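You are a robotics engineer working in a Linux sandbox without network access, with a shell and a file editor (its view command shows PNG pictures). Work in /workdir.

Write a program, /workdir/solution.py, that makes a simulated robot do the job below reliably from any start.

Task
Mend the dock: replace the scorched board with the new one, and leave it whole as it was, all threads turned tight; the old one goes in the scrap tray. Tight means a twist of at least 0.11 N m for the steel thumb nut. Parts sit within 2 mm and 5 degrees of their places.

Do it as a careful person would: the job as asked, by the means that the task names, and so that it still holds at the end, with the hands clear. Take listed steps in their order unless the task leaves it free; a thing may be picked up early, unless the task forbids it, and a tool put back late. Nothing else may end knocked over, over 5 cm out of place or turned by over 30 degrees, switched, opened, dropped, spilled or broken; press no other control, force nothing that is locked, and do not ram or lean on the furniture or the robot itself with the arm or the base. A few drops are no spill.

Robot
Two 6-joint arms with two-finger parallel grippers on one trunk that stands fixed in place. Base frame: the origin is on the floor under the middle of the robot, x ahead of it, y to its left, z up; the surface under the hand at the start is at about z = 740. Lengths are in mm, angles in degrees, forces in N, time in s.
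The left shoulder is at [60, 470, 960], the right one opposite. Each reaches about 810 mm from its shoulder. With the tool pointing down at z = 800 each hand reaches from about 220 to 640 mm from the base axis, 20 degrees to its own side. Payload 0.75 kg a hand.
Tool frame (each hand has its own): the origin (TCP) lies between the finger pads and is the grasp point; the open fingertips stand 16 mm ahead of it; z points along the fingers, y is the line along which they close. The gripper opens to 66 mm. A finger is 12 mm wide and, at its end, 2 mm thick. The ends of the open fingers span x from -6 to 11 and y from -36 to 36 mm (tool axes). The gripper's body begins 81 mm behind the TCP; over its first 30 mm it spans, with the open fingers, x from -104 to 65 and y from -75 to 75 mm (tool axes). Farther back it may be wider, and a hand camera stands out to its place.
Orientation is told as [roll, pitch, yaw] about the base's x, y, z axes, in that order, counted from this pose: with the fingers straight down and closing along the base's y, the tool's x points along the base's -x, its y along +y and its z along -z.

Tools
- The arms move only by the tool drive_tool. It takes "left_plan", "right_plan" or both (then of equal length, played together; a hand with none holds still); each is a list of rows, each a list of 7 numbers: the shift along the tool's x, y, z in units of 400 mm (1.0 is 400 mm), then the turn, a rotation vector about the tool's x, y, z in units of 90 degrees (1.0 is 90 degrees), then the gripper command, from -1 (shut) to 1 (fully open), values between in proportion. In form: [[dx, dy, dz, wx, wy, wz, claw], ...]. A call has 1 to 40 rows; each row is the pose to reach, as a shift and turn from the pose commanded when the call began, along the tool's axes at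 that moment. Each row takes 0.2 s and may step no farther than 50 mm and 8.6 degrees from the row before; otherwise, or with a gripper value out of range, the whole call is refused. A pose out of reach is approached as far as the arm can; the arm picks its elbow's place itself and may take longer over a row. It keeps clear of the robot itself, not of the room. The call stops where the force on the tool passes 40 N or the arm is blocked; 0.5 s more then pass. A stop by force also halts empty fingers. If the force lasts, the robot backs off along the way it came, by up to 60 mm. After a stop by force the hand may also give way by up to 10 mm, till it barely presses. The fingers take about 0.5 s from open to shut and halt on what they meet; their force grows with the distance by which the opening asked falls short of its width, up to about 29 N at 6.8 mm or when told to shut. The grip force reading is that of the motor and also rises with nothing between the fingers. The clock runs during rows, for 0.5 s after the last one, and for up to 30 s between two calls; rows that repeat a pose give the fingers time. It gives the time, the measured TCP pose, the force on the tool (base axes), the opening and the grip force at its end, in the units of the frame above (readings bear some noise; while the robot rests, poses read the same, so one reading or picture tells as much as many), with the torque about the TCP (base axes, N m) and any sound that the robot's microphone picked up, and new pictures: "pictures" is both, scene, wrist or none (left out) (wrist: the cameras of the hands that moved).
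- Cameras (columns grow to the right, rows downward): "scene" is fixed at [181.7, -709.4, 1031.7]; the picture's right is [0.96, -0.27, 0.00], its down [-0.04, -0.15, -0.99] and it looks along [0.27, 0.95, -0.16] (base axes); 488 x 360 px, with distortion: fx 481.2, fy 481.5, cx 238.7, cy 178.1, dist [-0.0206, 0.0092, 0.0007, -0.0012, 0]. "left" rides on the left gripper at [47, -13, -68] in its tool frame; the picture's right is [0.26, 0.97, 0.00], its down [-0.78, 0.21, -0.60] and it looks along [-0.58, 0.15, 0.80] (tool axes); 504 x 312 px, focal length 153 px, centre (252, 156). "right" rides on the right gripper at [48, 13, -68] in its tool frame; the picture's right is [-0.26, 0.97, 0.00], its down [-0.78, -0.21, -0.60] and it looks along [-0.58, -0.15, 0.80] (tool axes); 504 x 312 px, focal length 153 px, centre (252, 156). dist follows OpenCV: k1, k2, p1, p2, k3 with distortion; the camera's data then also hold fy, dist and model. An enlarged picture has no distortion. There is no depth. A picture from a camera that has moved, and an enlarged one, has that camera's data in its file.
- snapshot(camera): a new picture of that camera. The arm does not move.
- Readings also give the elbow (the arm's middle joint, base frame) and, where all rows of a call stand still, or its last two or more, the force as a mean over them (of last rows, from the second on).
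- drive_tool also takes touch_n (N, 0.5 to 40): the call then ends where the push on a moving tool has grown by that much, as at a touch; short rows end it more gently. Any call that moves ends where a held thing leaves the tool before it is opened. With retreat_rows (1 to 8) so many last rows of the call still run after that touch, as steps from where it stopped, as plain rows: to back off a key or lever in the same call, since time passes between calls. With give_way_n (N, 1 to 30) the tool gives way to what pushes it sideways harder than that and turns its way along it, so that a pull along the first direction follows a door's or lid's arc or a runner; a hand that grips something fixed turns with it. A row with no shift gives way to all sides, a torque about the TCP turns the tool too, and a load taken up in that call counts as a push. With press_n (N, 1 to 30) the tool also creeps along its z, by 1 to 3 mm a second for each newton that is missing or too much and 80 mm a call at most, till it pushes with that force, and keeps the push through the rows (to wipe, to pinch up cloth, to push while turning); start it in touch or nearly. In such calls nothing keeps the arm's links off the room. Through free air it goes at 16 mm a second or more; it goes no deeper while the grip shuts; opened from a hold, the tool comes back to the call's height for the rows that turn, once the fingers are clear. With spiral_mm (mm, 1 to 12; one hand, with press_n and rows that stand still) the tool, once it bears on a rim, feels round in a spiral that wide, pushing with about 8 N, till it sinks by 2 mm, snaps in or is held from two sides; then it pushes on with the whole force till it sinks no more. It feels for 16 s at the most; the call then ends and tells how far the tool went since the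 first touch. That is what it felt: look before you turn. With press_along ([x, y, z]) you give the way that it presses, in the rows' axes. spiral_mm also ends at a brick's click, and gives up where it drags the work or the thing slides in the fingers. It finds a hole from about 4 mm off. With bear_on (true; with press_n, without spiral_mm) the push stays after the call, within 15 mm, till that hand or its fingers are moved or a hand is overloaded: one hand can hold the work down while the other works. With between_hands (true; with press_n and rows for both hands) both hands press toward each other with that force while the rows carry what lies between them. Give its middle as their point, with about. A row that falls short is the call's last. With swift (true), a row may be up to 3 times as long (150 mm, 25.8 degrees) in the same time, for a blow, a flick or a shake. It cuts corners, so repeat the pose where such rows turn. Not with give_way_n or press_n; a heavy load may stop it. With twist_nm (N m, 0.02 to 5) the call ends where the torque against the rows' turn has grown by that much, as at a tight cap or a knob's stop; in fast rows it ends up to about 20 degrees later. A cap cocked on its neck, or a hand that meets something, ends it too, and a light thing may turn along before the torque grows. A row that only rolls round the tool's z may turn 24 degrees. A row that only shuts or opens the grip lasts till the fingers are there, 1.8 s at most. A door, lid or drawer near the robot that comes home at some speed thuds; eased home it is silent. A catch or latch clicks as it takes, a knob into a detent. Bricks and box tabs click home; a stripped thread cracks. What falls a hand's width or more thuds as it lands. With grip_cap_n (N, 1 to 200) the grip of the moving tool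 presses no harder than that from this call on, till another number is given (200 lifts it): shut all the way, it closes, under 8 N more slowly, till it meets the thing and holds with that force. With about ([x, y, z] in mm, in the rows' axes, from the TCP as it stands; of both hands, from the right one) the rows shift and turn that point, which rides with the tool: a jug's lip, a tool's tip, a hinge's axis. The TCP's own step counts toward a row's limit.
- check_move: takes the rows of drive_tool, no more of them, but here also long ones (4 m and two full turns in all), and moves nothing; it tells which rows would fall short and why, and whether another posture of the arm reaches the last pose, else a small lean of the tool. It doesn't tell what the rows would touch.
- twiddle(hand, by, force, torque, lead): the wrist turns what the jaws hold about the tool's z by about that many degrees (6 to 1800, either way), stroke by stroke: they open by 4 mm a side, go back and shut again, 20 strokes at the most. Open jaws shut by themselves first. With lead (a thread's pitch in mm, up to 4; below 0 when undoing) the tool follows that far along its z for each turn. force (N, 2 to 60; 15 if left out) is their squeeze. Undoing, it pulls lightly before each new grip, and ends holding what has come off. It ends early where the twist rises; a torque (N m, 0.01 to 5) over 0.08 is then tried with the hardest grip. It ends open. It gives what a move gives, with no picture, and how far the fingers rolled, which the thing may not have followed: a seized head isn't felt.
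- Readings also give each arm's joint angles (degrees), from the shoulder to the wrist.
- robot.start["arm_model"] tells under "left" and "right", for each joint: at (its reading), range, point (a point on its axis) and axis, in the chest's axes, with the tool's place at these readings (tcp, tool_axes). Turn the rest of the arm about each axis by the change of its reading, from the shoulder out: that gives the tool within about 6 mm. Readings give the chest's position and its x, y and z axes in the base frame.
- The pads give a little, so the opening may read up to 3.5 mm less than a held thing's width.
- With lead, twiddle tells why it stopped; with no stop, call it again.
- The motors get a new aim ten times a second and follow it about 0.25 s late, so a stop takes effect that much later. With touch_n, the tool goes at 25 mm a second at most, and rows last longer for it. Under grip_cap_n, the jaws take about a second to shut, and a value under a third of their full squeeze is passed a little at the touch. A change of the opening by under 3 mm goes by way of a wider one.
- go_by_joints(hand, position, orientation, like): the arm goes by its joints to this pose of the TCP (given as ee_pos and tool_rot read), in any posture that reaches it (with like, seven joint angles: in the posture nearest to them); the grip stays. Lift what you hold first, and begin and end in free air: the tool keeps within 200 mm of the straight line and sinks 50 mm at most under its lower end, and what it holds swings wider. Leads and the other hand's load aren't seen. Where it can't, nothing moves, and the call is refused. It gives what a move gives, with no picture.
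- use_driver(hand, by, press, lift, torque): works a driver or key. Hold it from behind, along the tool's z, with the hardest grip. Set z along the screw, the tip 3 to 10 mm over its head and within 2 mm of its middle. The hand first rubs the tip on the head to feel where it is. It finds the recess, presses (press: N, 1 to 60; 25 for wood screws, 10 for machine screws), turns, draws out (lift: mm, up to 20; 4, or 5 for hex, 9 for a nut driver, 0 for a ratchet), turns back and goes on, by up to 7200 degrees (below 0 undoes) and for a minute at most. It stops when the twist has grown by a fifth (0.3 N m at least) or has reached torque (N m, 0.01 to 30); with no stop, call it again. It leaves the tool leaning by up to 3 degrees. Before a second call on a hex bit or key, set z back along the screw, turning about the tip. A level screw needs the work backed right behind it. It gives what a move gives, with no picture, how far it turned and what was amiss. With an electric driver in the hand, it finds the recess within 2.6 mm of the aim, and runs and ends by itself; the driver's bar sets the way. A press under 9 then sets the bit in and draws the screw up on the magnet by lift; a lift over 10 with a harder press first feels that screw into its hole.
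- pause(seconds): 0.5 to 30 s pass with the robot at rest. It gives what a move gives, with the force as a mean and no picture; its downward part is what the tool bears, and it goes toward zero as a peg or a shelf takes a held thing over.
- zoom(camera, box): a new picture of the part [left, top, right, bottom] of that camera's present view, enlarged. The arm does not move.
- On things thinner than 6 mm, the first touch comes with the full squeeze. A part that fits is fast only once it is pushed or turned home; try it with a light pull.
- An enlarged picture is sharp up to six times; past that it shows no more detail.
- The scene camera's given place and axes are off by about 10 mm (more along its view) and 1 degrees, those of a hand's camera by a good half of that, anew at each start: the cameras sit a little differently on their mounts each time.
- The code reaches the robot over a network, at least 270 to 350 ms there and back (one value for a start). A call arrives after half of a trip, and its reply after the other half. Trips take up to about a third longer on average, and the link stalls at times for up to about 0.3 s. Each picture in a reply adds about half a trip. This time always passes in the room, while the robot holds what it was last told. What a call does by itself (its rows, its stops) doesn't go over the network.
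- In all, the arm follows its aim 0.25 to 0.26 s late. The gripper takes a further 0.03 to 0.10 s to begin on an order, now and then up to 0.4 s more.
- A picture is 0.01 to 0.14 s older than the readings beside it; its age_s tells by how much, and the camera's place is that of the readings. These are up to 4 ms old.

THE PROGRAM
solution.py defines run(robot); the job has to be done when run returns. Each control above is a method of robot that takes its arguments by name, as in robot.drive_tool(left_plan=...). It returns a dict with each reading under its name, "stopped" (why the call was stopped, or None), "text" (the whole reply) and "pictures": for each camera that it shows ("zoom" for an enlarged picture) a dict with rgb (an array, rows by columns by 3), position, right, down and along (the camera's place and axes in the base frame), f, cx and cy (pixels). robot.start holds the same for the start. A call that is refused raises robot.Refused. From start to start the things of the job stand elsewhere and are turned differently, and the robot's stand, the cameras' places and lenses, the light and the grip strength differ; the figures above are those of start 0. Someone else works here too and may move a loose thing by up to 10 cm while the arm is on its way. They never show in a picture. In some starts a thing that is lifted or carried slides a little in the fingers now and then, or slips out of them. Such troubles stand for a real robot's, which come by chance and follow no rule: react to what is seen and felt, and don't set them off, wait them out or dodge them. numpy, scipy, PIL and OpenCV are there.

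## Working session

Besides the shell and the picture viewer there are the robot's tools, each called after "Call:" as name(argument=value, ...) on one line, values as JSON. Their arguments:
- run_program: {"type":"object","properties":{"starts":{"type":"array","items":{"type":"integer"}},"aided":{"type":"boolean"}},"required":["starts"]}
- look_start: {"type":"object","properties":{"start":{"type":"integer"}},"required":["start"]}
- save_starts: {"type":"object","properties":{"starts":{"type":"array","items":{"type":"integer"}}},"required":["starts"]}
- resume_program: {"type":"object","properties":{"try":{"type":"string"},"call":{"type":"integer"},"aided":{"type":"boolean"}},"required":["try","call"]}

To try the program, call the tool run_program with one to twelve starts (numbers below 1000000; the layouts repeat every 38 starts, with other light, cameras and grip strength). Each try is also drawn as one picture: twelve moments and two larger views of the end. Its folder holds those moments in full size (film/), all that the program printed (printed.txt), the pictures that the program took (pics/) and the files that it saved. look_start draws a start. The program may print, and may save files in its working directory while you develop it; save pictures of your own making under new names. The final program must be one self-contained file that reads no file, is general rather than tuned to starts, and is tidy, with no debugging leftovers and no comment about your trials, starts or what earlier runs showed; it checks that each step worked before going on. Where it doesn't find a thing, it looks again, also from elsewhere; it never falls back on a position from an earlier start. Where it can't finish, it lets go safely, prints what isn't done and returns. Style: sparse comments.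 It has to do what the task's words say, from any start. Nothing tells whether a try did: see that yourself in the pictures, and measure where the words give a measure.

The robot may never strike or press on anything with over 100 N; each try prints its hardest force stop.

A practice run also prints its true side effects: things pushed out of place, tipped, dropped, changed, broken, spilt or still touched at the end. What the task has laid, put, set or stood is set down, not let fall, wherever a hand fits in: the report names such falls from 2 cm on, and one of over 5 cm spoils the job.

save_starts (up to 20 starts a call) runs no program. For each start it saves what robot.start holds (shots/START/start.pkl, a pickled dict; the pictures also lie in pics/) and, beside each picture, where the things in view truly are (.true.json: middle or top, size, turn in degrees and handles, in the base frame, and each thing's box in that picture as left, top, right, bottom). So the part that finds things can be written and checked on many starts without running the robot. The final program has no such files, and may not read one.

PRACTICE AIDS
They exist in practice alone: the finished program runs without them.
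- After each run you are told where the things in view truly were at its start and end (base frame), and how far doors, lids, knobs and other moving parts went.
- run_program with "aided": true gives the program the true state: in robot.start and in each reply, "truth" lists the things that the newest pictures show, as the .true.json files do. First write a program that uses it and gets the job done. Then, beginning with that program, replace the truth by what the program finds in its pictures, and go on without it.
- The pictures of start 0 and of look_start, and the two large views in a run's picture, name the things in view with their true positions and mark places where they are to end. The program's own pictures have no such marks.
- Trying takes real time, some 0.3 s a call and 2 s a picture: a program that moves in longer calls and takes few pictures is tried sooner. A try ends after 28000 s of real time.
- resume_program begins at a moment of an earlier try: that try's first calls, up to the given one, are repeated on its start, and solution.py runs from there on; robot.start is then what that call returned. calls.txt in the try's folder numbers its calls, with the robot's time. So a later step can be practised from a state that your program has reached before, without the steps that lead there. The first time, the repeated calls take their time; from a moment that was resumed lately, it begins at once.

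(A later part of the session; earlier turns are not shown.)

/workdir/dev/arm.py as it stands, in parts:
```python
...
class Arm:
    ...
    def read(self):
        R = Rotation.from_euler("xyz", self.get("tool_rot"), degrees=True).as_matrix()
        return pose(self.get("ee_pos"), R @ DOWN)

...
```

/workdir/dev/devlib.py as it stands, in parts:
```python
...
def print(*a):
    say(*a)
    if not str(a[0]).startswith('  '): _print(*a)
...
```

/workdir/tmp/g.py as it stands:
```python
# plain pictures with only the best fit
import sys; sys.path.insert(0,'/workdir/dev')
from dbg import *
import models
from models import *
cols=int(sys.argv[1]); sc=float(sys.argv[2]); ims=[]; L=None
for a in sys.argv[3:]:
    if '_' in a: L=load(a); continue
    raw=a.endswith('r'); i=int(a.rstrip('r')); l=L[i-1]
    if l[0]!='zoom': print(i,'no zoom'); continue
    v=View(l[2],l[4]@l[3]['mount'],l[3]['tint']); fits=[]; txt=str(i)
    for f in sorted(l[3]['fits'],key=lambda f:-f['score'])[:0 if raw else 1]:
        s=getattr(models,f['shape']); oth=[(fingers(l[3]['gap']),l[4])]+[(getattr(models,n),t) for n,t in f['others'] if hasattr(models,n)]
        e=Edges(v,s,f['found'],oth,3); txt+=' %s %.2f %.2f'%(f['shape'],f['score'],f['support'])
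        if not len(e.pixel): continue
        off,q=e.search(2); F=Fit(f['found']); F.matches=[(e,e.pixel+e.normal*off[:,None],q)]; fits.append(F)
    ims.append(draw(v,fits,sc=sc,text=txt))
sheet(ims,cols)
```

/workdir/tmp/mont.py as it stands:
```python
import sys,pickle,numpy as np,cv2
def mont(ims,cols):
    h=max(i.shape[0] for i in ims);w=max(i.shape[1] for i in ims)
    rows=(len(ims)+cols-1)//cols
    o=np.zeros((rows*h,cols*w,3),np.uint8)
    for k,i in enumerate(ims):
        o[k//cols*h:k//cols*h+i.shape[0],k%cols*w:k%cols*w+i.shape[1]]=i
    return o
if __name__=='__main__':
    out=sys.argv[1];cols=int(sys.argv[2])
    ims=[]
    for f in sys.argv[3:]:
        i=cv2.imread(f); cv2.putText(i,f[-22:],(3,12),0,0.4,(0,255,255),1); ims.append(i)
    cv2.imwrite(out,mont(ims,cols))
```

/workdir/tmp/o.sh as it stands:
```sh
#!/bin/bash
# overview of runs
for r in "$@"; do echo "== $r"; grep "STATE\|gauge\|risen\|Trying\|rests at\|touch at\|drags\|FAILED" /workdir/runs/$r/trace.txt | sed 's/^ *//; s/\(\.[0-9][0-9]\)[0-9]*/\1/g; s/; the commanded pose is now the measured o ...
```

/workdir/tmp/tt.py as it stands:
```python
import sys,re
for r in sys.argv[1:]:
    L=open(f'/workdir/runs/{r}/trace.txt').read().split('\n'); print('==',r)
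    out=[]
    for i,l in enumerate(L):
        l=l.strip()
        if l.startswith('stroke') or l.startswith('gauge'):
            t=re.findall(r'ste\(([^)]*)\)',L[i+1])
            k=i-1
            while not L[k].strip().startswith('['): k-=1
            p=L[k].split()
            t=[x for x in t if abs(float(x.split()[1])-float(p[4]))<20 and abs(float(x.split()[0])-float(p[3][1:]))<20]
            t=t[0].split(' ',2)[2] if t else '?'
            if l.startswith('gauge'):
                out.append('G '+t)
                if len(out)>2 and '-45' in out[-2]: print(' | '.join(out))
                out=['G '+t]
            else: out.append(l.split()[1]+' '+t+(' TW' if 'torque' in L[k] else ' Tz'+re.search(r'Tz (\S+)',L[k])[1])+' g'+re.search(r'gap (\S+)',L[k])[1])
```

Call:
run_program(starts=[1000,153,155,159,162,163,166,169], aided=true)

```text
start 1000: the program ran to its end; ended at 1265 s after 849 calls; force stops 0; side effects: none; picture: runs/053_start1000/film.png
truly, at the start (base frame, mm): new board middle [262.0, 31.0, 748.0], turned 17.0 degrees; dock cover middle [430.0, 95.0, 768.0], turned -90.0 degrees; steel thumb nut middle [430.0, 150.0, 784.0], turned -90.0 degrees; steel thumb nut middle [430.0, 45.0, 784.0], turned -90.0 degrees; scrap tray top [548.0, 214.0, 744.0], turned -82.0 degrees; scrap tray middle [548.0, 214.0, 750.0], turned -82.0 degrees; dock base middle [430.0, 95.0, 766.0], turned -90.0 degrees
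truly, at the end (base frame, mm): dock cover middle [429.0, 94.0, 768.0], turned -91.0 degrees; steel thumb nut middle [431.0, 150.0, 784.0], turned -69.0 degrees; steel thumb nut middle [430.0, 45.0, 784.0], turned -79.0 degrees; scorched board middle [548.0, 212.0, 752.0], turned -82.0 degrees; scrap tray top [547.0, 214.0, 744.0], turned -82.0 degrees; middle frame middle [540.0, -430.0, 751.0], turned -92.0 degrees; scrap tray middle [547.0, 214.0, 750.0], turned -82.0 degrees; dock base middle [430.0, 95.0, 766.0], turned -90.0 degrees; back shell middle [545.0, -650.0, 763.0], turned -90.0 degrees
A thumb nut is down and has borne 0.21 N m.
A thumb nut is down and has borne 0.13 N m.

start 153: the program ran to its end; ended at 1283 s after 841 calls; force stops 0; side effects: none; picture: runs/053_start153/film.png
truly, at the start (base frame, mm): new board middle [372.0, 216.0, 748.0], turned 71.0 degrees; dock cover middle [480.0, 95.0, 768.0], turned -90.0 degrees; steel thumb nut middle [480.0, 150.0, 784.0], turned -90.0 degrees; steel thumb nut middle [480.0, 45.0, 784.0], turned -90.0 degrees; scrap tray top [596.0, 243.0, 744.0], turned -88.0 degrees; dock base middle [480.0, 95.0, 766.0], turned -90.0 degrees; scrap tray middle [596.0, 243.0, 750.0], turned -88.0 degrees
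truly, at the end (base frame, mm): new board middle [480.0, 95.0, 765.0], turned -91.0 degrees; dock cover middle [479.0, 94.0, 768.0], turned -91.0 degrees; steel thumb nut middle [481.0, 150.0, 784.0], turned -21.0 degrees; steel thumb nut middle [479.0, 45.0, 784.0], turned -68.0 degrees; scorched board middle [599.0, 242.0, 752.0], turned -89.0 degrees; scrap tray top [596.0, 243.0, 744.0], turned -88.0 degrees; middle frame middle [590.0, -430.0, 751.0], turned -92.0 degrees; scrap tray middle [596.0, 243.0, 750.0], turned -88.0 degrees; dock base middle [480.0, 95.0, 766.0], turned -91.0 degrees
Trying again: the left arm fell short (stopped in row 8 (left hand): the held thing left the tool; the commanded pose is now the measured one).
A thumb nut is down and has borne 0.13 N m.
A thumb nut is down and has borne 0.13 N m.

start 155: the program ran to its end; ended at 1193 s after 791 calls; force stops 0; side effects: none; picture: runs/053_start155/film.png
truly, at the start (base frame, mm): new board middle [263.0, 157.0, 748.0], turned 141.0 degrees; dock cover middle [380.0, 145.0, 768.0], turned -90.0 degrees; steel thumb nut middle [380.0, 200.0, 784.0], turned -90.0 degrees; steel thumb nut middle [380.0, 95.0, 784.0], turned -90.0 degrees; scrap tray top [495.0, 260.0, 744.0], turned -103.0 degrees; dock base middle [380.0, 145.0, 766.0], turned -90.0 degrees; scrap tray middle [495.0, 260.0, 750.0], turned -103.0 degrees; dock leaflet middle [689.0, 88.0, 873.0], turned -98.0 degrees
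truly, at the end (base frame, mm): dock cover middle [379.0, 146.0, 768.0], turned -90.0 degrees; steel thumb nut middle [380.0, 200.0, 784.0], turned -67.0 degrees; steel thumb nut middle [380.0, 95.0, 784.0], turned -76.0 degrees; scorched board middle [497.0, 261.0, 752.0], turned -103.0 degrees; scrap tray top [495.0, 260.0, 744.0], turned -103.0 degrees; middle frame middle [490.0, -380.0, 751.0], turned -92.0 degrees; scrap tray middle [495.0, 260.0, 750.0], turned -103.0 degrees; dock base middle [380.0, 145.0, 766.0], turned -90.0 degrees; back shell middle [495.0, -600.0, 763.0], turned -90.0 degrees; screen unit middle [620.0, -390.0, 746.0], turned -88.0 degrees
A thumb nut is down and has borne 0.13 N m.
A thumb nut is down and has borne 0.13 N m.

start 159: the program ran to its end; ended at 1165 s after 763 calls; force stops 0; side effects: none; picture: runs/053_start159/film.png
truly, at the start (base frame, mm): new board middle [270.0, 201.0, 748.0], turned 179.0 degrees; dock cover middle [380.0, 145.0, 768.0], turned -90.0 degrees; steel thumb nut middle [380.0, 200.0, 784.0], turned -90.0 degrees; steel thumb nut middle [380.0, 95.0, 784.0], turned -90.0 degrees; scrap tray top [504.0, 95.0, 744.0], turned -94.0 degrees; dock base middle [380.0, 145.0, 766.0], turned -90.0 degrees; scrap tray middle [504.0, 95.0, 750.0], turned -94.0 degrees
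truly, at the end (base frame, mm): new board middle [380.0, 145.0, 765.0], turned -91.0 degrees; dock cover middle [379.0, 145.0, 768.0], turned -91.0 degrees; steel thumb nut middle [380.0, 200.0, 784.0], turned -68.0 degrees; steel thumb nut middle [379.0, 95.0, 784.0], turned -76.0 degrees; scorched board middle [506.0, 94.0, 752.0], turned -95.0 degrees; scrap tray top [504.0, 95.0, 744.0], turned -94.0 degrees; middle frame middle [490.0, -380.0, 751.0], turned -92.0 degrees; dock base middle [380.0, 145.0, 766.0], turned -90.0 degrees; back shell middle [495.0, -600.0, 763.0], turned -90.0 degrees; screen unit middle [620.0, -390.0, 746.0], turned -88.0 degrees; scrap tray middle [504.0, 95.0, 750.0], turned -94.0 degrees
A thumb nut is down and has borne 0.21 N m.
A thumb nut is down and has borne 0.21 N m.

start 162: the program ran to its end; ended at 667 s after 455 calls; force stops 0; side effects: none; picture: runs/053_start162/film.png
truly, at the start (base frame, mm): new board middle [310.0, -87.0, 748.0], turned -117.0 degrees; dock cover middle [380.0, 95.0, 768.0], turned -90.0 degrees; steel thumb nut middle [380.0, 150.0, 784.0], turned -90.0 degrees; steel thumb nut middle [380.0, 45.0, 784.0], turned -90.0 degrees; scrap tray top [513.0, 102.0, 744.0], turned -84.0 degrees; dock base middle [380.0, 95.0, 766.0], turned -90.0 degrees; scrap tray middle [513.0, 102.0, 750.0], turned -84.0 degrees
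truly, at the end (base frame, mm): new board middle [380.0, 96.0, 765.0], turned -90.0 degrees; dock cover middle [230.0, 138.0, 756.0], turned -90.0 degrees; steel thumb nut middle [276.0, 16.0, 745.0], turned -64.0 degrees; steel thumb nut middle [358.0, 256.0, 745.0], turned -36.0 degrees; scorched board middle [516.0, 101.0, 752.0], turned -84.0 degrees; scrap tray top [513.0, 102.0, 744.0], turned -84.0 degrees; middle frame middle [490.0, -430.0, 751.0], turned -92.0 degrees; dock base middle [380.0, 95.0, 766.0], turned -90.0 degrees; back shell middle [495.0, -650.0, 763.0], turned -90.0 degrees; screen unit middle [620.0, -440.0, 746.0], turned -88.0 degrees; scrap tray middle [513.0, 102.0, 750.0], turned -84.0 degrees
Trying again: the cover was not where it had been.
FAILED put the cover back no arm can take the cover where it must go

start 163: the program ran to its end; ended at 1236 s after 785 calls; force stops 0; side effects: none; picture: runs/053_start163/film.png
truly, at the start (base frame, mm): new board middle [278.0, -44.0, 748.0], turned 141.0 degrees; dock cover middle [430.0, -55.0, 768.0], turned -90.0 degrees; steel thumb nut middle [430.0, 0.0, 784.0], turned -90.0 degrees; steel thumb nut middle [430.0, -105.0, 784.0], turned -90.0 degrees; scrap tray top [528.0, 39.0, 744.0], turned -79.0 degrees; dock base middle [430.0, -55.0, 766.0], turned -90.0 degrees; scrap tray middle [528.0, 39.0, 750.0], turned -79.0 degrees
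truly, at the end (base frame, mm): new board middle [430.0, -55.0, 765.0], turned -90.0 degrees; dock cover middle [429.0, -54.0, 768.0], turned -90.0 degrees; steel thumb nut middle [430.0, 0.0, 784.0], turned -69.0 degrees; steel thumb nut middle [430.0, -105.0, 784.0], turned -76.0 degrees; scorched board middle [530.0, 39.0, 752.0], turned -79.0 degrees; scrap tray top [528.0, 39.0, 744.0], turned -79.0 degrees; middle frame middle [540.0, -580.0, 751.0], turned -92.0 degrees; dock base middle [430.0, -55.0, 766.0], turned -90.0 degrees
A thumb nut is down and has borne 0.21 N m.
A thumb nut is down and has borne 0.21 N m.

start 166: the program ran to its end; ended at 1251 s after 808 calls; force stops 0; side effects: none; picture: runs/053_start166/film.png
truly, at the start (base frame, mm): new board middle [277.0, 156.0, 748.0], turned 169.0 degrees; dock cover middle [430.0, 95.0, 768.0], turned -90.0 degrees; steel thumb nut middle [430.0, 150.0, 784.0], turned -90.0 degrees; steel thumb nut middle [430.0, 45.0, 784.0], turned -90.0 degrees; scrap tray top [537.0, 182.0, 744.0], turned -85.0 degrees; dock base middle [430.0, 95.0, 766.0], turned -90.0 degrees; scrap tray middle [537.0, 182.0, 750.0], turned -85.0 degrees; dock leaflet middle [712.0, 65.0, 873.0], turned -90.0 degrees
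truly, at the end (base frame, mm): dock cover middle [430.0, 95.0, 768.0], turned -90.0 degrees; steel thumb nut middle [431.0, 150.0, 784.0], turned -67.0 degrees; steel thumb nut middle [430.0, 45.0, 784.0], turned -74.0 degrees; scorched board middle [541.0, 181.0, 752.0], turned -85.0 degrees; scrap tray top [537.0, 182.0, 744.0], turned -85.0 degrees; middle frame middle [540.0, -430.0, 751.0], turned -92.0 degrees; scrap tray middle [537.0, 182.0, 750.0], turned -85.0 degrees; dock base middle [430.0, 95.0, 766.0], turned -91.0 degrees; back shell middle [545.0, -650.0, 763.0], turned -90.0 degrees
A thumb nut is down and has borne 0.13 N m.
A thumb nut is down and has borne 0.13 N m.

start 169: the program ran to its end; ended at 1243 s after 804 calls; force stops 0; side effects: none; picture: runs/053_start169/film.png
truly, at the start (base frame, mm): new board middle [330.0, -146.0, 748.0], turned -2.0 degrees; dock cover middle [430.0, -5.0, 768.0], turned -90.0 degrees; steel thumb nut middle [430.0, 50.0, 784.0], turned -90.0 degrees; steel thumb nut middle [430.0, -55.0, 784.0], turned -90.0 degrees; scrap tray top [307.0, 32.0, 744.0], turned -103.0 degrees; dock base middle [430.0, -5.0, 766.0], turned -90.0 degrees; scrap tray middle [307.0, 32.0, 750.0], turned -103.0 degrees; dock leaflet middle [635.0, -71.0, 873.0], turned -81.0 degrees
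truly, at the end (base frame, mm): new board middle [430.0, -5.0, 765.0], turned -90.0 degrees; dock cover middle [429.0, -5.0, 768.0], turned -91.0 degrees; steel thumb nut middle [431.0, 50.0, 784.0], turned -118.0 degrees; steel thumb nut middle [430.0, -55.0, 784.0], turned -75.0 degrees; scorched board middle [307.0, 33.0, 752.0], turned -103.0 degrees; scrap tray top [308.0, 33.0, 744.0], turned -103.0 degrees; middle frame middle [540.0, -530.0, 751.0], turned -92.0 degrees; scrap tray middle [308.0, 33.0, 750.0], turned -103.0 degrees
A thumb nut is down and has borne 0.21 N m.
A thumb nut is down and has borne 0.21 N m.
```

```bash
cd /workdir; ls runs/052_start1000/pics | grep png | sed -n 45,95p | tr '\n' ' '; sed -n 370,396p runs/052_start1000/calls.txt | tr '\n' ';'; tmp/o.sh 053_start{1000,153,162,169}; python3 tmp/tt.py 053_start{153,169}
```

```text
214_zoom.png 219_zoom.png 222_zoom.png 224_zoom.png 299_zoom.png 303_zoom.png 305_zoom.png 330_zoom.png 332_zoom.png 334_zoom.png 338_zoom.png 349_zoom.png 352_zoom.png 356_zoom.png 359_zoom.png 377_zoom.png 378_zoom.png 380_zoom.png 383_zoom.png 386_zoom.png 393_zoom.png 395_zoom.png 399_zoom.png 412_zoom.png 415_zoom.png 418_zoom.png 422_zoom.png 431_zoom.png 433_zoom.png 435_zoom.png 437_zoom.png 440_zoom.png 441_zoom.png 442_zoom.png 444_zoom.png 445_zoom.png 448_zoom.png 449_zoom.png 451_zoom.png 454_zoom.png 455_zoom.png 456_zoom.png 457_zoom.png 459_zoom.png 460_zoom.png 462_zoom.png 463_zoom.png 465_zoom.png 468_zoom.png 469_zoom.png 470_zoom.png 370 579.8 s zoom;371 581.3 s drive_tool;372 583.6 s drive_tool;373 583.9 s zoom;374 585.5 s drive_tool;375 586.7 s drive_tool;376 587.1 s zoom;377 588.4 s drive_tool;378 589.8 s drive_tool;379 591.1 s drive_tool;380 592.1 s drive_tool;381 593.6 s drive_tool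;382 594.6 s drive_tool;383 596.0 s drive_tool;384 597.1 s drive_tool;385 597.4 s zoom;386 599.3 s drive_tool;387 599.6 s zoom;388 602.7 s drive_tool;389 603.1 s zoom;390 605.2 s drive_tool;391 605.6 s zoom;392 608.0 s drive_tool;393 610.2 s drive_tool;394 610.6 s zoom;395 611.1 s zoom;396 611.8 s zoom;== 053_start1000
 S57:1 t73.5
 S57:2 t73.5
gauge -0.2 of 0.0|gauge 4.8 of 4.7|risen 101 0|touch at 3.4| S189:3 t284.3
gauge 0.1 of 0.0|gauge 4.9 of 4.7|risen 2 0|touch at -0.6| S328:4 t504.8
touch at 0.0| S368:5 t560.0
drags 0.89 0.81 2.48|drags 0.85 0.69 6.31|touch at 0.7| S407:6 t611.9
rests at [[2.9,-4.9,7.2],[3.2,-4.9,7.1]]|rests at [[1.5,-1.1,1.9],[1.8,-1.1,1.1]]| S477:7 t700.4
rests at [[3.8,-3.6,11.8],[3.1,-3.6,12.1]]|rests at [[0.3,-0.4,0.2],[-0.1,-0.4,0.5]]| S547:8 t789.7
rests at [[0.9,0.2,-0.7]]|gauge 5.1 of 4.8|gauge 0.1 of 0.0|gauge 0.3 of 0.0| S690:9 t1017.5
rests at [[1.5,-1.1,-0.8]]|gauge 4.3 of 4.8|gauge -0.7 of 0.0|gauge -0.2 of 0.0| S847:10 t1259.7

== 053_start153
 S53:1 t68.7
 S53:2 t68.7
gauge 0.4 of 0.0|gauge 4.7 of 4.7|risen 200 0|touch at 0.2| S190:3 t286.7
gauge -0.4 of 0.0|gauge 4.1 of 4.7|risen 28 0|touch at -1.5| S324:4 t502.8
Trying again: the left arm fell short (stopped in row 8 (left hand): the held thing left the tool).| S347:4 t536.6
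touch at -0.5| S387:5 t594.1
drags 0.78 0.69 1.14|drags 0.75 0.44 10.12|touch at -1.8| S432:6 t653.4
rests at [[-0.7,0.5,0.0],[-0.7,0.5,-0.0]]| S479:7 t717.6
rests at [[0.4,-1.0,0.3],[-0.2,-1.0,1.2]]| S524:8 t779.9
rests at [[0.5,0.7,-0.7]]|gauge 4.4 of 4.8|gauge -0.4 of 0.0|gauge -0.4 of 0.0| S684:9 t1035.5
rests at [[0.6,-0.4,-0.5]]|gauge 4.9 of 4.8|gauge 0.3 of 0.0|gauge -0.0 of 0.0| S839:10 t1277.3

== 053_start162
 S53:1 t69.6
 S53:2 t69.6
gauge 0.0 of 0.0|gauge 4.7 of 4.7|risen 45 0|touch at 2.4| S186:3 t279.4
gauge 0.4 of 0.0|gauge 5.5 of 4.7|risen 21 0|touch at 1.0| S319:4 t488.1
touch at 0.5| S357:5 t538.4
drags 0.81 0.81 1.21|drags 0.74 0.52 10.98|touch at 0.5| S397:6 t589.7
rests at [[0.9,-0.4,-0.3],[0.7,-0.4,-0.3]]| S441:7 t647.2
Trying again: the cover was not where it had been.| S453:7 t660.3
FAILED put the cover back no arm can take the cover where it must go|
== 053_start169
 S58:1 t76.3
 S58:2 t76.3
gauge -0.0 of 0.0|gauge 4.4 of 4.7|risen 172 0|touch at 1.4| S197:3 t297.1
gauge 0.3 of 0.0|gauge 5.0 of 4.7|risen 91 0|touch at 3.1| S331:4 t514.6
touch at -0.9| S371:5 t575.7
drags 0.82 0.79 1.01|drags 0.85 0.52 10.79|touch at -0.3| S413:6 t632.6
rests at [[-0.2,-0.9,0.5],[-0.1,-0.9,0.7]]| S447:7 t679.9
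rests at [[-0.8,-0.0,0.5],[-0.5,-0.0,0.2]]| S489:8 t742.6
rests at [[0.7,0.5,0.3]]|gauge 5.1 of 4.8|gauge 0.5 of 0.0|gauge 0.2 of 0.0| S654:9 t1001.6
rests at [[0.4,-0.2,-0.5]]|gauge 4.7 of 4.8|gauge -0.3 of 0.0|gauge -0.3 of 0.0| S802:10 t1237.7

== 053_start153
G 789;-136,0 | 45 790;-91,0 Tz0.02 g13.4 | 45 789;-45,1 Tz0.03 g13.4 | G 784;-90,0
G 784;10,0 | -45 784;-14,0 TW g13.2 | -45 784;-21,0 Tz0.15 g13.6 | -45 784;-21,0 TW g13.0 | G 784;-21,0
G 784;-41,0 | -45 785;-66,0 TW g13.2 | -45 784;-68,0 Tz0.07 g13.9 | -45 784;-68,0 TW g13.2 | G 784;-68,0
== 053_start169
G 785;-48,0 | -45 785;-92,0 Tz0.1 g12.7 | -45 784;-111,0 TW g12.7 | -45 785;-119,0 TW g12.7 | G 784;-119,0
G 784;-38,0 | -45 785;-60,0 TW g12.9 | -45 784;-75,0 TW g12.9 | G 784;-75,0
```

```bash
cd /workdir; python3 tmp/mont.py tmp/a.png 3 runs/052_start1000/pics/{399,412,415,418,422,431,433,435,437,440,441,442}_zoom.png; sed -n 350,370p runs/052_start1000/calls.txt | tr '\n' ';'
```

```text
350 551.6 s drive_tool;351 552.0 s zoom;352 554.2 s drive_tool;353 556.7 s drive_tool;354 557.0 s zoom;355 558.9 s drive_tool;356 560.6 s drive_tool;357 561.9 s drive_tool;358 563.1 s drive_tool;359 564.4 s drive_tool;360 565.6 s drive_tool;361 566.9 s drive_tool;362 568.2 s drive_tool;363 569.4 s drive_tool;364 570.5 s drive_tool;365 571.9 s drive_tool;366 574.2 s drive_tool;367 574.5 s zoom;368 577.2 s drive_tool;369 579.5 s drive_tool;370 579.8 s zoom;
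```

View /workdir/tmp/a.png

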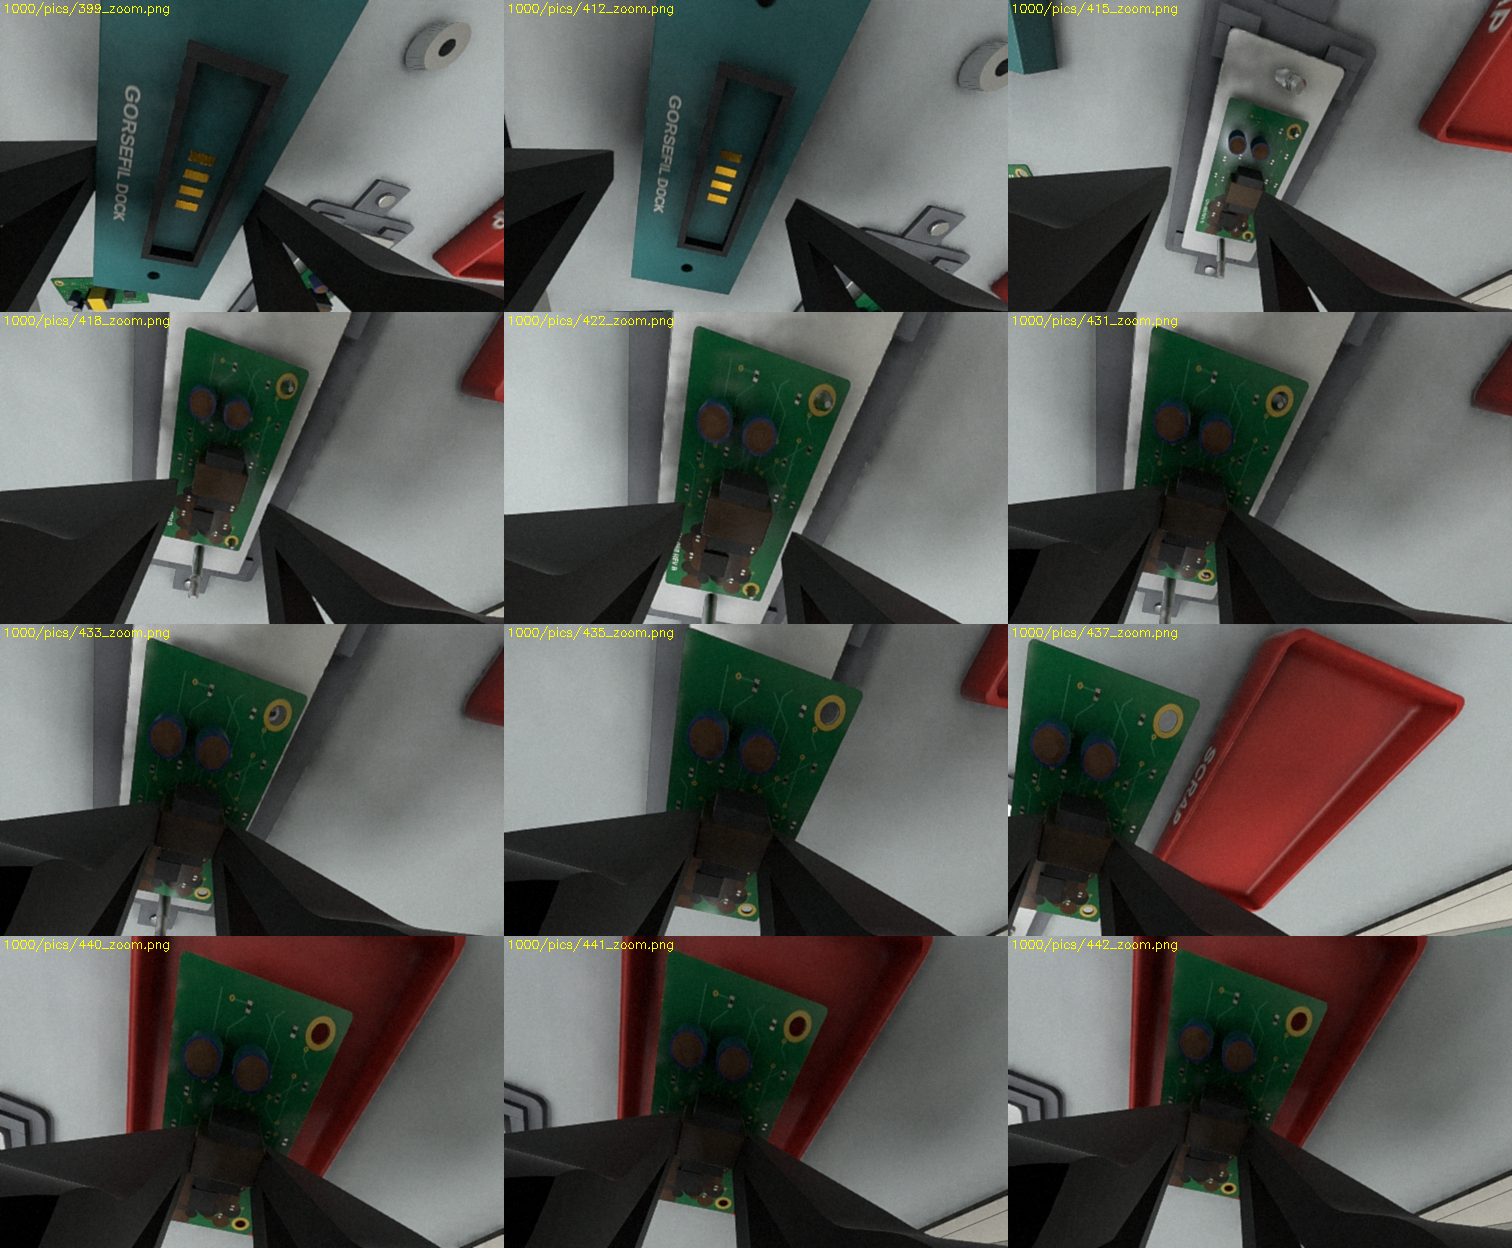

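```bash
cd /workdir; cat > tmp/low.py <<'E'
import sys,re,glob
th=float(sys.argv[1])
for r in sys.argv[2:]:
  for f in sorted(glob.glob(f'/workdir/runs/{r}*/trace.txt')):
    L=open(f).read().split('\n')
    for i,l in enumerate(L):
        m=re.match(r'\s*<(\d+)> (\w+) ([\d.]+) ([-\d.]+)',l)
        if m:
            me=(2*float(m[3])+float(m[4]))/3
            if me<th and int(m[1])>60 and 'drags' not in L[i+1]+L[i+2]: print(f.split('/')[3][4:],'%.2f'%me,l.strip()[:130])
E
python3 tmp/low.py 0.78 048 053 | cut -c1-140; grep -h "TRAY" runs/053_start1000/trace.txt | tail -3
```

```text
start157 0.77 <398> TRAY 0.76 0.78 at (367.9 85.5 742.3) 25.8 tilt 0.0 moved (4.8 -1.7 2.3) (0.0 0.0 -0.8)
start160 0.76 <323> NUT 0.78 0.72 at (323.7 -52.5 739.8) 58.2 tilt 0.0 moved (-1.1 -3.2 -0.2) (-0.0 0.0 -0.0)
start160 0.68 <370> BASE 0.75 0.53 at (480.3 -54.7 752.0) -90.4 tilt 0.2 moved (-0.4 0.1 0.0) (0.2 0.1 -0.0)
start160 0.63 <389> TRAY 0.65 0.59 at (349.7 64.1 741.0) 5.9 tilt 0.0 moved (-3.5 -3.5 1.0) (0.0 -0.0 -0.9)
start171 0.73 <189> NUT 0.74 0.70 at (340.3 63.8 739.7) -55.2 tilt 0.0 moved (-1.0 -0.3 -0.3) (0.0 0.0 -0.0)
start171 0.69 <403> OLD_BOARD 0.72 0.62 at (527.3 93.3 806.6) -90.4 tilt 0.4 moved (-0.1 -1.2 0.6) (-0.2 -0.1 -0.4)
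start171 0.58 <405> TRAY 0.60 0.55 at (403.4 150.5 740.0) 50.2 tilt 0.0 moved (-0.7 2.6 0.0) (0.0 -0.0 -0.5)
start171 0.48 <410> TRAY 0.53 0.37 at (399.4 148.3 740.0) 51.2 tilt 0.0 moved (-1.8 -5.0 -0.0) (0.0 -0.0 0.9)
start171 0.76 <515> BASE 0.87 0.53 at (529.2 94.4 752.2) -89.8 tilt 0.1 moved (-0.1 -0.1 0.2) (-0.0 -0.1 -0.1)
start171 0.72 <588> COVER 0.89 0.37 at (405.8 -144.6 807.2) -59.3 tilt 0.1 moved (0.8 -1.1 0.3) (-0.4 -0.2 0.2)
start171 0.75 <591> COVER 0.90 0.44 at (531.9 96.0 776.7) -90.4 tilt 0.2 moved (-0.1 0.2 -0.1) (0.2 0.1 -0.0)
start171 0.75 <594> COVER 0.90 0.46 at (530.6 95.5 768.4) -90.3 tilt 0.2 moved (0.0 -0.0 0.0) (0.0 0.0 0.0)
start171 0.72 <614> COVER 0.90 0.35 at (530.3 92.4 752.4) -89.9 tilt 0.2 moved (-0.0 0.3 0.0) (0.8 0.0 0.0)
start178 0.70 <369> BASE 0.83 0.44 at (380.3 44.6 752.3) -89.9 tilt 0.1 moved (0.2 -0.3 0.3) (0.0 -0.1 -0.1)
start178 0.52 <390> TRAY 0.47 0.62 at (497.8 156.6 740.0) 96.0 tilt 0.0 moved (5.6 0.6 -0.0) (-0.0 -0.0 -0.3)
start178 0.70 <504> NUT 0.73 0.64 at (278.5 82.0 739.9) -60.4 tilt 0.0 moved (0.0 -0.2 -0.1) (-0.0 0.0 0.0)
start186 0.73 <391> TRAY 0.79 0.62 at (601.6 173.9 741.5) 86.4 tilt 0.0 moved (-0.8 1.7 1.5) (-0.0 0.0 -0.2)
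start186 0.68 <394> OLD_BOARD 0.70 0.64 at (601.5 177.5 767.2) -83.3 tilt 1.0 moved (0.2 -0.9 -0.3) (0.2 -0.5 0.1)
start186 0.76 <408> OLD_BOARD 0.81 0.67 at (606.5 176.7 742.8) -84.2 tilt 0.1 moved (-0.5 1.7 -1.2) (-0.1 -0.1 -0.1)
start188 0.68 <388> TRAY 0.71 0.61 at (432.9 200.1 738.5) 104.7 tilt 0.0 moved (3.0 -2.0 -1.5) (0.0 0.0 -0.4)
start1000 0.67 <189> NUT 0.71 0.58 at (388.4 255.6 739.9) -34.0 tilt 0.0 moved (-1.3 -0.2 -0.1) (0.0 0.0 0.0)
start1000 0.63 <391> TRAY 0.69 0.52 at (553.3 218.2 739.3) 98.1 tilt 0.0 moved (3.9 0.5 -0.7) (-0.0 0.0 0.6)
start1000 0.77 <431> BASE 0.80 0.70 at (426.5 98.8 751.4) -90.4 tilt 0.0 moved (-0.4 -3.3 -0.6) (0.0 0.0 -0.1)
start1000 0.78 <434> BASE 0.82 0.70 at (426.3 98.7 751.8) -90.5 tilt 0.0 moved (-0.2 -0.1 -0.2) (0.0 0.0 -0.1)
start153 0.34 <352> COVER 0.45 0.12 at (465.5 83.9 745.5) 90.2 tilt 1.8 moved (2.3 8.0 5.5) (-0.7 1.6 0.1)
start153 0.42 <352> COVER 0.54 0.17 at (456.4 70.5 730.0) -89.3 tilt 1.9 moved (-6.8 -5.4 -10.0) (-1.2 1.5 0.5)
start153 0.59 <352> COVER 0.65 0.47 at (460.1 96.4 758.0) 90.5 tilt 9.4 moved (-3.2 14.8 5.2) (0.4 9.4 0.3)
start153 0.59 <352> COVER 0.66 0.45 at (460.1 96.6 758.0) 90.5 tilt 9.5 moved (-3.2 15.0 5.2) (0.6 -10.5 0.3)
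start153 0.65 <352> COVER 0.66 0.63 at (475.7 94.5 760.5) 91.1 tilt 21.3 moved (12.5 12.9 7.8) (-3.7 -1.0 0.3)
start153 0.59 <352> COVER 0.66 0.45 at (460.1 96.6 758.0) 90.5 tilt 9.4 moved (-3.2 15.0 5.2) (16.3 9.5 -1.0)
start153 0.57 <352> COVER 0.65 0.41 at (460.1 96.7 758.0) 90.5 tilt 9.4 moved (-3.1 15.0 5.2) (-15.4 9.3 1.7)
start153 0.68 <352> COVER 0.68 0.68 at (475.5 95.3 759.9) 90.8 tilt 20.6 moved (12.1 4.7 -13.0) (-1.3 -20.6 0.6)
start153 0.60 <352> COVER 0.65 0.49 at (460.1 96.7 758.0) 90.5 tilt 9.5 moved (-3.3 6.0 -14.8) (0.5 -10.5 0.3)
start153 0.65 <352> COVER 0.66 0.64 at (475.7 94.5 760.4) 91.1 tilt 21.2 moved (12.3 3.9 -12.4) (-3.7 -0.9 0.3)
start153 0.65 <352> COVER 0.66 0.64 at (475.2 94.3 759.3) 91.1 tilt 20.2 moved (11.8 3.6 -13.6) (12.6 -19.6 3.7)
start153 0.59 <352> COVER 0.66 0.45 at (460.1 96.7 757.9) 90.5 tilt 9.4 moved (-3.3 6.1 -14.9) (-15.4 9.3 1.7)
start153 0.48 <352> COVER 0.51 0.42 at (445.8 89.6 761.1) -90.2 tilt 24.5 moved (-17.5 7.9 8.4) (-3.0 4.3 0.2)
start153 0.48 <352> COVER 0.51 0.42 at (445.6 90.2 761.4) -90.0 tilt 24.8 moved (-17.8 -0.5 -11.5) (-1.9 4.7 0.2)
start153 0.73 <393> BASE 0.82 0.55 at (481.8 93.4 752.4) -89.5 tilt 0.3 moved (0.3 0.7 0.4) (0.2 -0.2 0.2)
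start153 0.52 <411> TRAY 0.49 0.58 at (600.5 240.0 740.1) 93.2 tilt 0.0 moved (4.2 -0.9 0.1) (-0.0 -0.0 1.1)
start153 0.71 <412> TRAY 0.71 0.71 at (596.8 240.0 747.1) 92.7 tilt 0.0 moved (0.5 -0.9 7.1) (-0.0 -0.0 0.6)
start153 0.54 <417> TRAY 0.51 0.61 at (600.1 239.8 740.0) 91.6 tilt 0.0 moved (3.3 -0.3 -0.0) (-0.0 -0.0 -1.1)
start153 0.65 <418> TRAY 0.66 0.62 at (599.4 239.8 737.6) 91.6 tilt 0.0 moved (2.6 -0.2 -2.4) (0.0 -0.0 -1.2)
start153 0.72 <455> BASE 0.74 0.68 at (480.7 94.7 751.5) -90.8 tilt 0.0 moved (2.0 -0.3 -0.5) (0.0 0.0 0.2)
start155 0.37 <378> OLD_BOARD 0.35 0.40 at (387.0 142.7 808.3) -90.5 tilt 0.9 moved (1.0 -0.4 0.6) (1.1 0.0 0.0)
start155 0.77 <382> TRAY 0.76 0.79 at (496.0 257.4 742.9) 76.5 tilt 0.0 moved (-1.3 -1.0 2.9) (0.0 -0.0 -0.4)
start155 0.63 <386> TRAY 0.62 0.65 at (499.5 257.5 740.0) 76.8 tilt 0.0 moved (3.5 0.1 0.0) (-0.0 -0.0 0.3)
start159 0.56 <389> TRAY 0.54 0.61 at (506.4 92.2 740.0) 85.2 tilt 0.0 moved (4.6 1.3 -0.0) (0.0 0.0 0.2)
start159 0.76 <480> NUT 0.79 0.69 at (390.9 320.2 740.2) -24.7 tilt 0.0 moved (0.4 -0.2 0.2) (-0.0 -0.0 0.0)
start162 0.74 <363> BASE 0.85 0.51 at (382.6 96.2 751.9) -89.4 tilt 0.0 moved (0.7 0.1 -0.1) (0.0 0.0 -0.1)
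start162 0.16 <450> COVER 0.19 0.09 at (245.3 177.7 749.4) -90.1 tilt 0.4 moved (-17.3 -14.5 9.4) (-0.3 0.2 -0.1)
start162 0.45 <451> COVER 0.51 0.32 at (231.6 165.6 739.2) -89.5 tilt 0.7 moved (-31.1 -26.6 -0.8) (0.6 -0.2 0.5)
start162 0.46 <453> COVER 0.51 0.37 at (240.4 141.8 740.6) 90.9 tilt 3.6 moved (10.0 4.7 0.6) (-3.3 -1.2 0.9)
start163 0.65 <324> NUT 0.69 0.58 at (325.4 30.2 739.8) 62.3 tilt 0.0 moved (0.4 -1.2 -0.2) (-0.0 0.0 -0.0)
start163 0.48 <392> TRAY 0.59 0.25 at (523.6 43.4 740.0) 101.3 tilt 0.0 moved (2.1 0.6 0.0) (-0.0 -0.0 0.2)
start163 0.69 <393> TRAY 0.85 0.37 at (527.0 39.1 736.9) 101.4 tilt 0.0 moved (5.6 -3.7 -3.1) (-0.0 0.0 0.3)
start163 0.78 <407> OLD_BOARD 0.90 0.54 at (529.3 38.6 743.5) -78.4 tilt 0.4 moved (0.1 -0.2 -0.5) (-0.4 -0.1 0.1)
start163 0.76 <489> NUT 0.80 0.69 at (326.0 31.3 739.5) 62.3 tilt 0.0 moved (0.6 1.1 -0.5) (-0.0 0.0 -0.0)
start166 0.77 <373> BASE 0.86 0.59 at (429.3 94.4 752.4) -89.7 tilt 0.3 moved (-0.2 -0.7 0.4) (0.3 0.1 -0.1)
start166 0.55 <396> TRAY 0.52 0.61 at (536.3 180.3 740.0) 95.3 tilt 0.0 moved (4.9 -0.5 -0.0) (-0.0 -0.0 -0.1)
start166 0.74 <499> NUT 0.79 0.63 at (422.5 272.6 740.0) -28.2 tilt 0.0 moved (0.1 0.1 -0.0) (0.0 0.0 0.0)
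start169 0.78 <377> BASE 0.79 0.76 at (427.7 -0.6 751.9) -89.7 tilt 0.1 moved (-0.0 0.4 -0.1) (0.1 -0.1 0.0)
    <55> TRAY 0.87 0.67 at (549.4 217.7 741.4) 97.5 tilt 0.0 moved (7.9 8.9 1.4) (-0.0 -0.0 1.3)
    <391> TRAY 0.69 0.52 at (553.3 218.2 739.3) 98.1 tilt 0.0 moved (3.9 0.5 -0.7) (-0.0 0.0 0.6)
    <395> TRAY 1.00 1.00 at (549.3 217.0 740.1) 97.3 tilt 0.0 moved (-4.0 -1.2 0.1) (-0.0 -0.0 -0.7)
```

```bash
cd /workdir/dev; python3 ../tmp/g.py 3 1 048_start160 389 048_start171 405 410 048_start178 390 053_start153 411 417 053_start163 392 393 053_start166 396; cat dbg.py; cat ../tmp/ds.py ../tmp/dl.py ../tmp/v6.py
```

```text
from vis import *
import sys,pickle,glob
sys.path.insert(0,'/workdir/tmp')
from mont import mont
np.set_printoptions(precision=2,suppress=True,linewidth=200)
def draw(view,fits=(),bodies=(),sc=1,text=''):
    im=cv2.resize(np.clip(view.rgb,0,255).astype(np.uint8)[:,:,::-1],None,fx=sc,fy=sc,interpolation=cv2.INTER_CUBIC)
    def dot(p,c):
        p=(p+0.5)*sc-0.5
        if sc>1: cv2.circle(im,(int(p[0]*16),int(p[1]*16)),12,c,-1,cv2.LINE_AA,4)
        elif 0<=p[0]<im.shape[1]-1 and 0<=p[1]<im.shape[0]-1: im[int(p[1]+.5),int(p[0]+.5)]=c
    for i,(s,T) in enumerate(bodies):
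        for p in Edges(view,s,T,[b for j,b in enumerate(bodies) if j!=i],3).pixel: dot(p,(255,0,255))
    for f in fits:
        for e,tg,q in f.matches:
            if e.view is not view: continue
            px=view.project(apply(f.T,e.points));r=((px-tg)*e.normal).sum(1)
            for p,a,b in zip(px,r,q): dot(p,(0,255,0) if abs(a)<1.2 and b>.15 else (0,0,255))
    cv2.putText(im,text,(3,12),0,0.42,(0,0,0),3);cv2.putText(im,text,(3,12),0,0.42,(0,255,255),1)
    return im
def bundle(build,par,obs,free=None,reach=3,prior=1.0):
    """obs: list of (list of (view,kwargs,others)), T; one GN step on par, poses marginalised"""
    keys=list(free or par); H=np.eye(len(keys))*prior; g=np.zeros(len(keys)); cache={}
    def shapes(kw):
        k=tuple(kw.items())
        if k not in cache: cache[k]=[build(**par,**kw)]+[build(**{**par,n:par[n]+1e-3},**kw) for n in keys]
        return cache[k]
    allr=[];sc=[]
    for o in obs:
        T=o['T']
        for it in range(2):
            Js=[];rs=[];ws=[]
            for v,kw,oth in o['views']:
                S=shapes(kw);e=Edges(v,S[0],T,oth,3)
                if not len(e.pixel): continue
                off,q=e.search(reach);tg=e.pixel+e.normal*off[:,None]
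                res=lambda s,T:((v.project(apply(T,s.at(e.edge,e.t)))-tg)*e.normal).sum(1)
                r=res(S[0],T)
                Js.append(np.stack([(res(S[0],T@pose(d[:3]*.01,rot(d[3:]*.01)))-r)/.01 for d in np.eye(6)]+[(res(s,T)-r)/1e-3 for s in S[1:]],1))
                rs.append(r);ws.append(q*np.clip(1-(r/(reach*1.0))**2,0,1)**2)
            J=np.vstack(Js);r=np.concatenate(rs);w=np.concatenate(ws)
            A=J.T@(J*w[:,None]);b=J.T@(w*r)
            pr=np.array(o.get('prior',[1e-3]*6));aw=inv(o.get('T0',T))@T
            A[:6,:6]+=np.diag(pr);b[:6]+=pr*np.r_[aw[:3,3],rotvec(aw)]
            Ai=np.linalg.inv(A[:6,:6]);d=-Ai@b[:6]
            if it==0: T=T@pose(d[:3],rot(d[3:]))
        o['tmp']=(T,Ai,A[:6,6:],b[:6])
        H+=A[6:,6:]-A[6:,:6]@Ai@A[:6,6:];g+=b[6:]-A[6:,:6]@Ai@b[:6]
        allr.append(np.sqrt((w*r*r).sum()/w.sum()));sc.append(((abs(r)<1.2)&(w>.1)).mean());o['score']=sc[-1]
    dp=-np.linalg.solve(H,g)
    for o in obs:
        T,Ai,B,b=o['tmp'];d=-Ai@(b+B@dp);o['T']=T@pose(d[:3],rot(d[3:]))
    par=dict(par)
    for k,x in zip(keys,dp): par[k]=round(float(par[k]+x),3)
    print('rms %.3f score %.3f'%(np.mean(allr),np.mean(sc)))
    return par
def load(run):
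    L=pickle.load(open(f'/workdir/runs/{run}/log.pkl','rb'))
    for l in L:
        if l[0]=='zoom' and l[2]['rgb'].ndim<3: l[2]['rgb']=cv2.imdecode(l[2]['rgb'],1)
    return L
def view_of(l):
    return View(l[2],l[3]['mount'],l[3]['tint'])
def sheet(ims,cols,path='/workdir/tmp/a.png'):
    h=max(i.shape[0] for i in ims);w=max(i.shape[1] for i in ims)
    out=np.zeros((h*(-(-len(ims)//cols)),w*cols,3),np.uint8)
    for k,i in enumerate(ims): out[k//cols*h:k//cols*h+i.shape[0],k%cols*w:k%cols*w+i.shape[1]]=i
    cv2.imwrite(path,out)

def rect(view,T,z,xr,yr,s=5,grid=10):
    xs=np.arange(xr[0],xr[1],1/s);ys=np.arange(yr[1],yr[0],-1/s)
    P=np.stack([*np.meshgrid(xs,ys),np.full((len(ys),len(xs)),float(z))],-1)
    px=view.project(apply(T,P)).astype(np.float32)
    im=cv2.remap(np.clip(view.rgb,0,255).astype(np.uint8)[:,:,::-1],px[...,0],px[...,1],cv2.INTER_CUBIC)
    for x in range(int(np.ceil(xr[0]/grid))*grid,int(xr[1]),grid):
        cv2.putText(im,str(x),(int((x-xr[0])*s)-8,10),0,.33,(0,255,255),1)
        for y in range(int(np.ceil(yr[0]/grid))*grid,int(yr[1]),grid):
            cv2.drawMarker(im,(int((x-xr[0])*s),int((yr[1]-y)*s)),(0,0,255),cv2.MARKER_CROSS,5)
            cv2.putText(im,str(y),(0,int((yr[1]-y)*s)+3),0,.33,(0,255,255),1)
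    return im
# gather fits by shape into tmp/ds_SHAPE.pkl
import sys,pickle,os
out={}
for run in sys.argv[1:]:
    L=pickle.load(open(f'/workdir/runs/{run}/log.pkl','rb'))
    for i,l in enumerate(L):
        if l[0]!='zoom': continue
        if run=='043_start140' and i>660: break
        seen=set()
        for f in l[3]['fits']:
            if f['spread'] is not None or f['shape'] in seen: continue
            seen.add(f['shape'])
            out.setdefault(f['shape'],{})[run,i+1]=dict(f,pic=l[2],hand=l[4],mount=l[3]['mount'],tint=l[3]['tint'],gap=l[3]['gap'],truth=l[3]['truth'],arm=l[1])
for k,v in out.items():
    p=f'/workdir/tmp/ds_{k}.pkl'; d=pickle.load(open(p,'rb')) if os.path.exists(p) else {}
    d.update(v); pickle.dump(d,open(p,'wb')); print(k,len(d))
import sys; sys.path.insert(0,'/workdir/dev')
from dbg import *
import models
from models import *
def ds(k): return pickle.load(open(f'/workdir/tmp/ds_{k}.pkl','rb'))
def view(d,k=None):
    p=dict(d['pic']); p['rgb']=cv2.imdecode(p['rgb'],1)
    return View(p,d['hand']@d['mount'],d['tint'],k or d.get('gain',1))
def others(d):
    return [(fingers(d['gap']),d['hand'])]+[(getattr(models,n),t) for n,t in d['others'] if hasattr(models,n)]
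def show(v,s,T,oth,txt,sc=1.01):
    e=Edges(v,s,T,oth,3); F=Fit(T)
    if len(e.pixel):
        off,q=e.search(2); F.matches=[(e,e.pixel+e.normal*off[:,None],q)]
    return draw(v,[F],sc=sc*v.gain,text=txt)
from dl import *
import multiprocessing as mp,time
cv2.setNumThreads(1)
name=sys.argv[1]
D=ds(name); S=getattr(models,name)
def one(k):
    d=D[k]; v=view(d); t=time.process_time(); oth=[o for o in others(d) if not(o[0] is S and norm((o[1]-d['T'])[:3,3])<8)]
    F=Fitter([v],[S],d['T'],oth,d['doubt']).best()
    return k,F.T,F.merit,time.process_time()-t
if __name__=='__main__':
    ks=[k for k in D if name!='FITTED_COVER' or D[k]['doubt'][0]>=12 or D[k]['gap']>40]
    R=mp.Pool(2).map(one,ks); ims=[]
    for k,T,m2,t in R:
        d=D[k]; m=(2*d['score']+d['support'])/3; mv=(d['found']-d['T'])[:3,3]; mv2=(T-d['T'])[:3,3]
        if m2<float(sys.argv[2]) or norm(mv-mv2)>0.6:
            print(k,'%.2f>%.2f'%(m,m2),mv,mv2,d['doubt'][0]); ims.append(show(view(d),S,T,others(d),'%s %d %.2f dz %.1f'%(*k,m2,mv2[2])))
    print(name,'mean',np.mean([r[2] for r in R]),'was',np.mean([(2*D[r[0]]['score']+D[r[0]]['support'])/3 for r in R]),'time',np.mean([r[3] for r in R]))
    if ims: sheet(ims[::max(1,len(ims)//9)][:9],3)
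```

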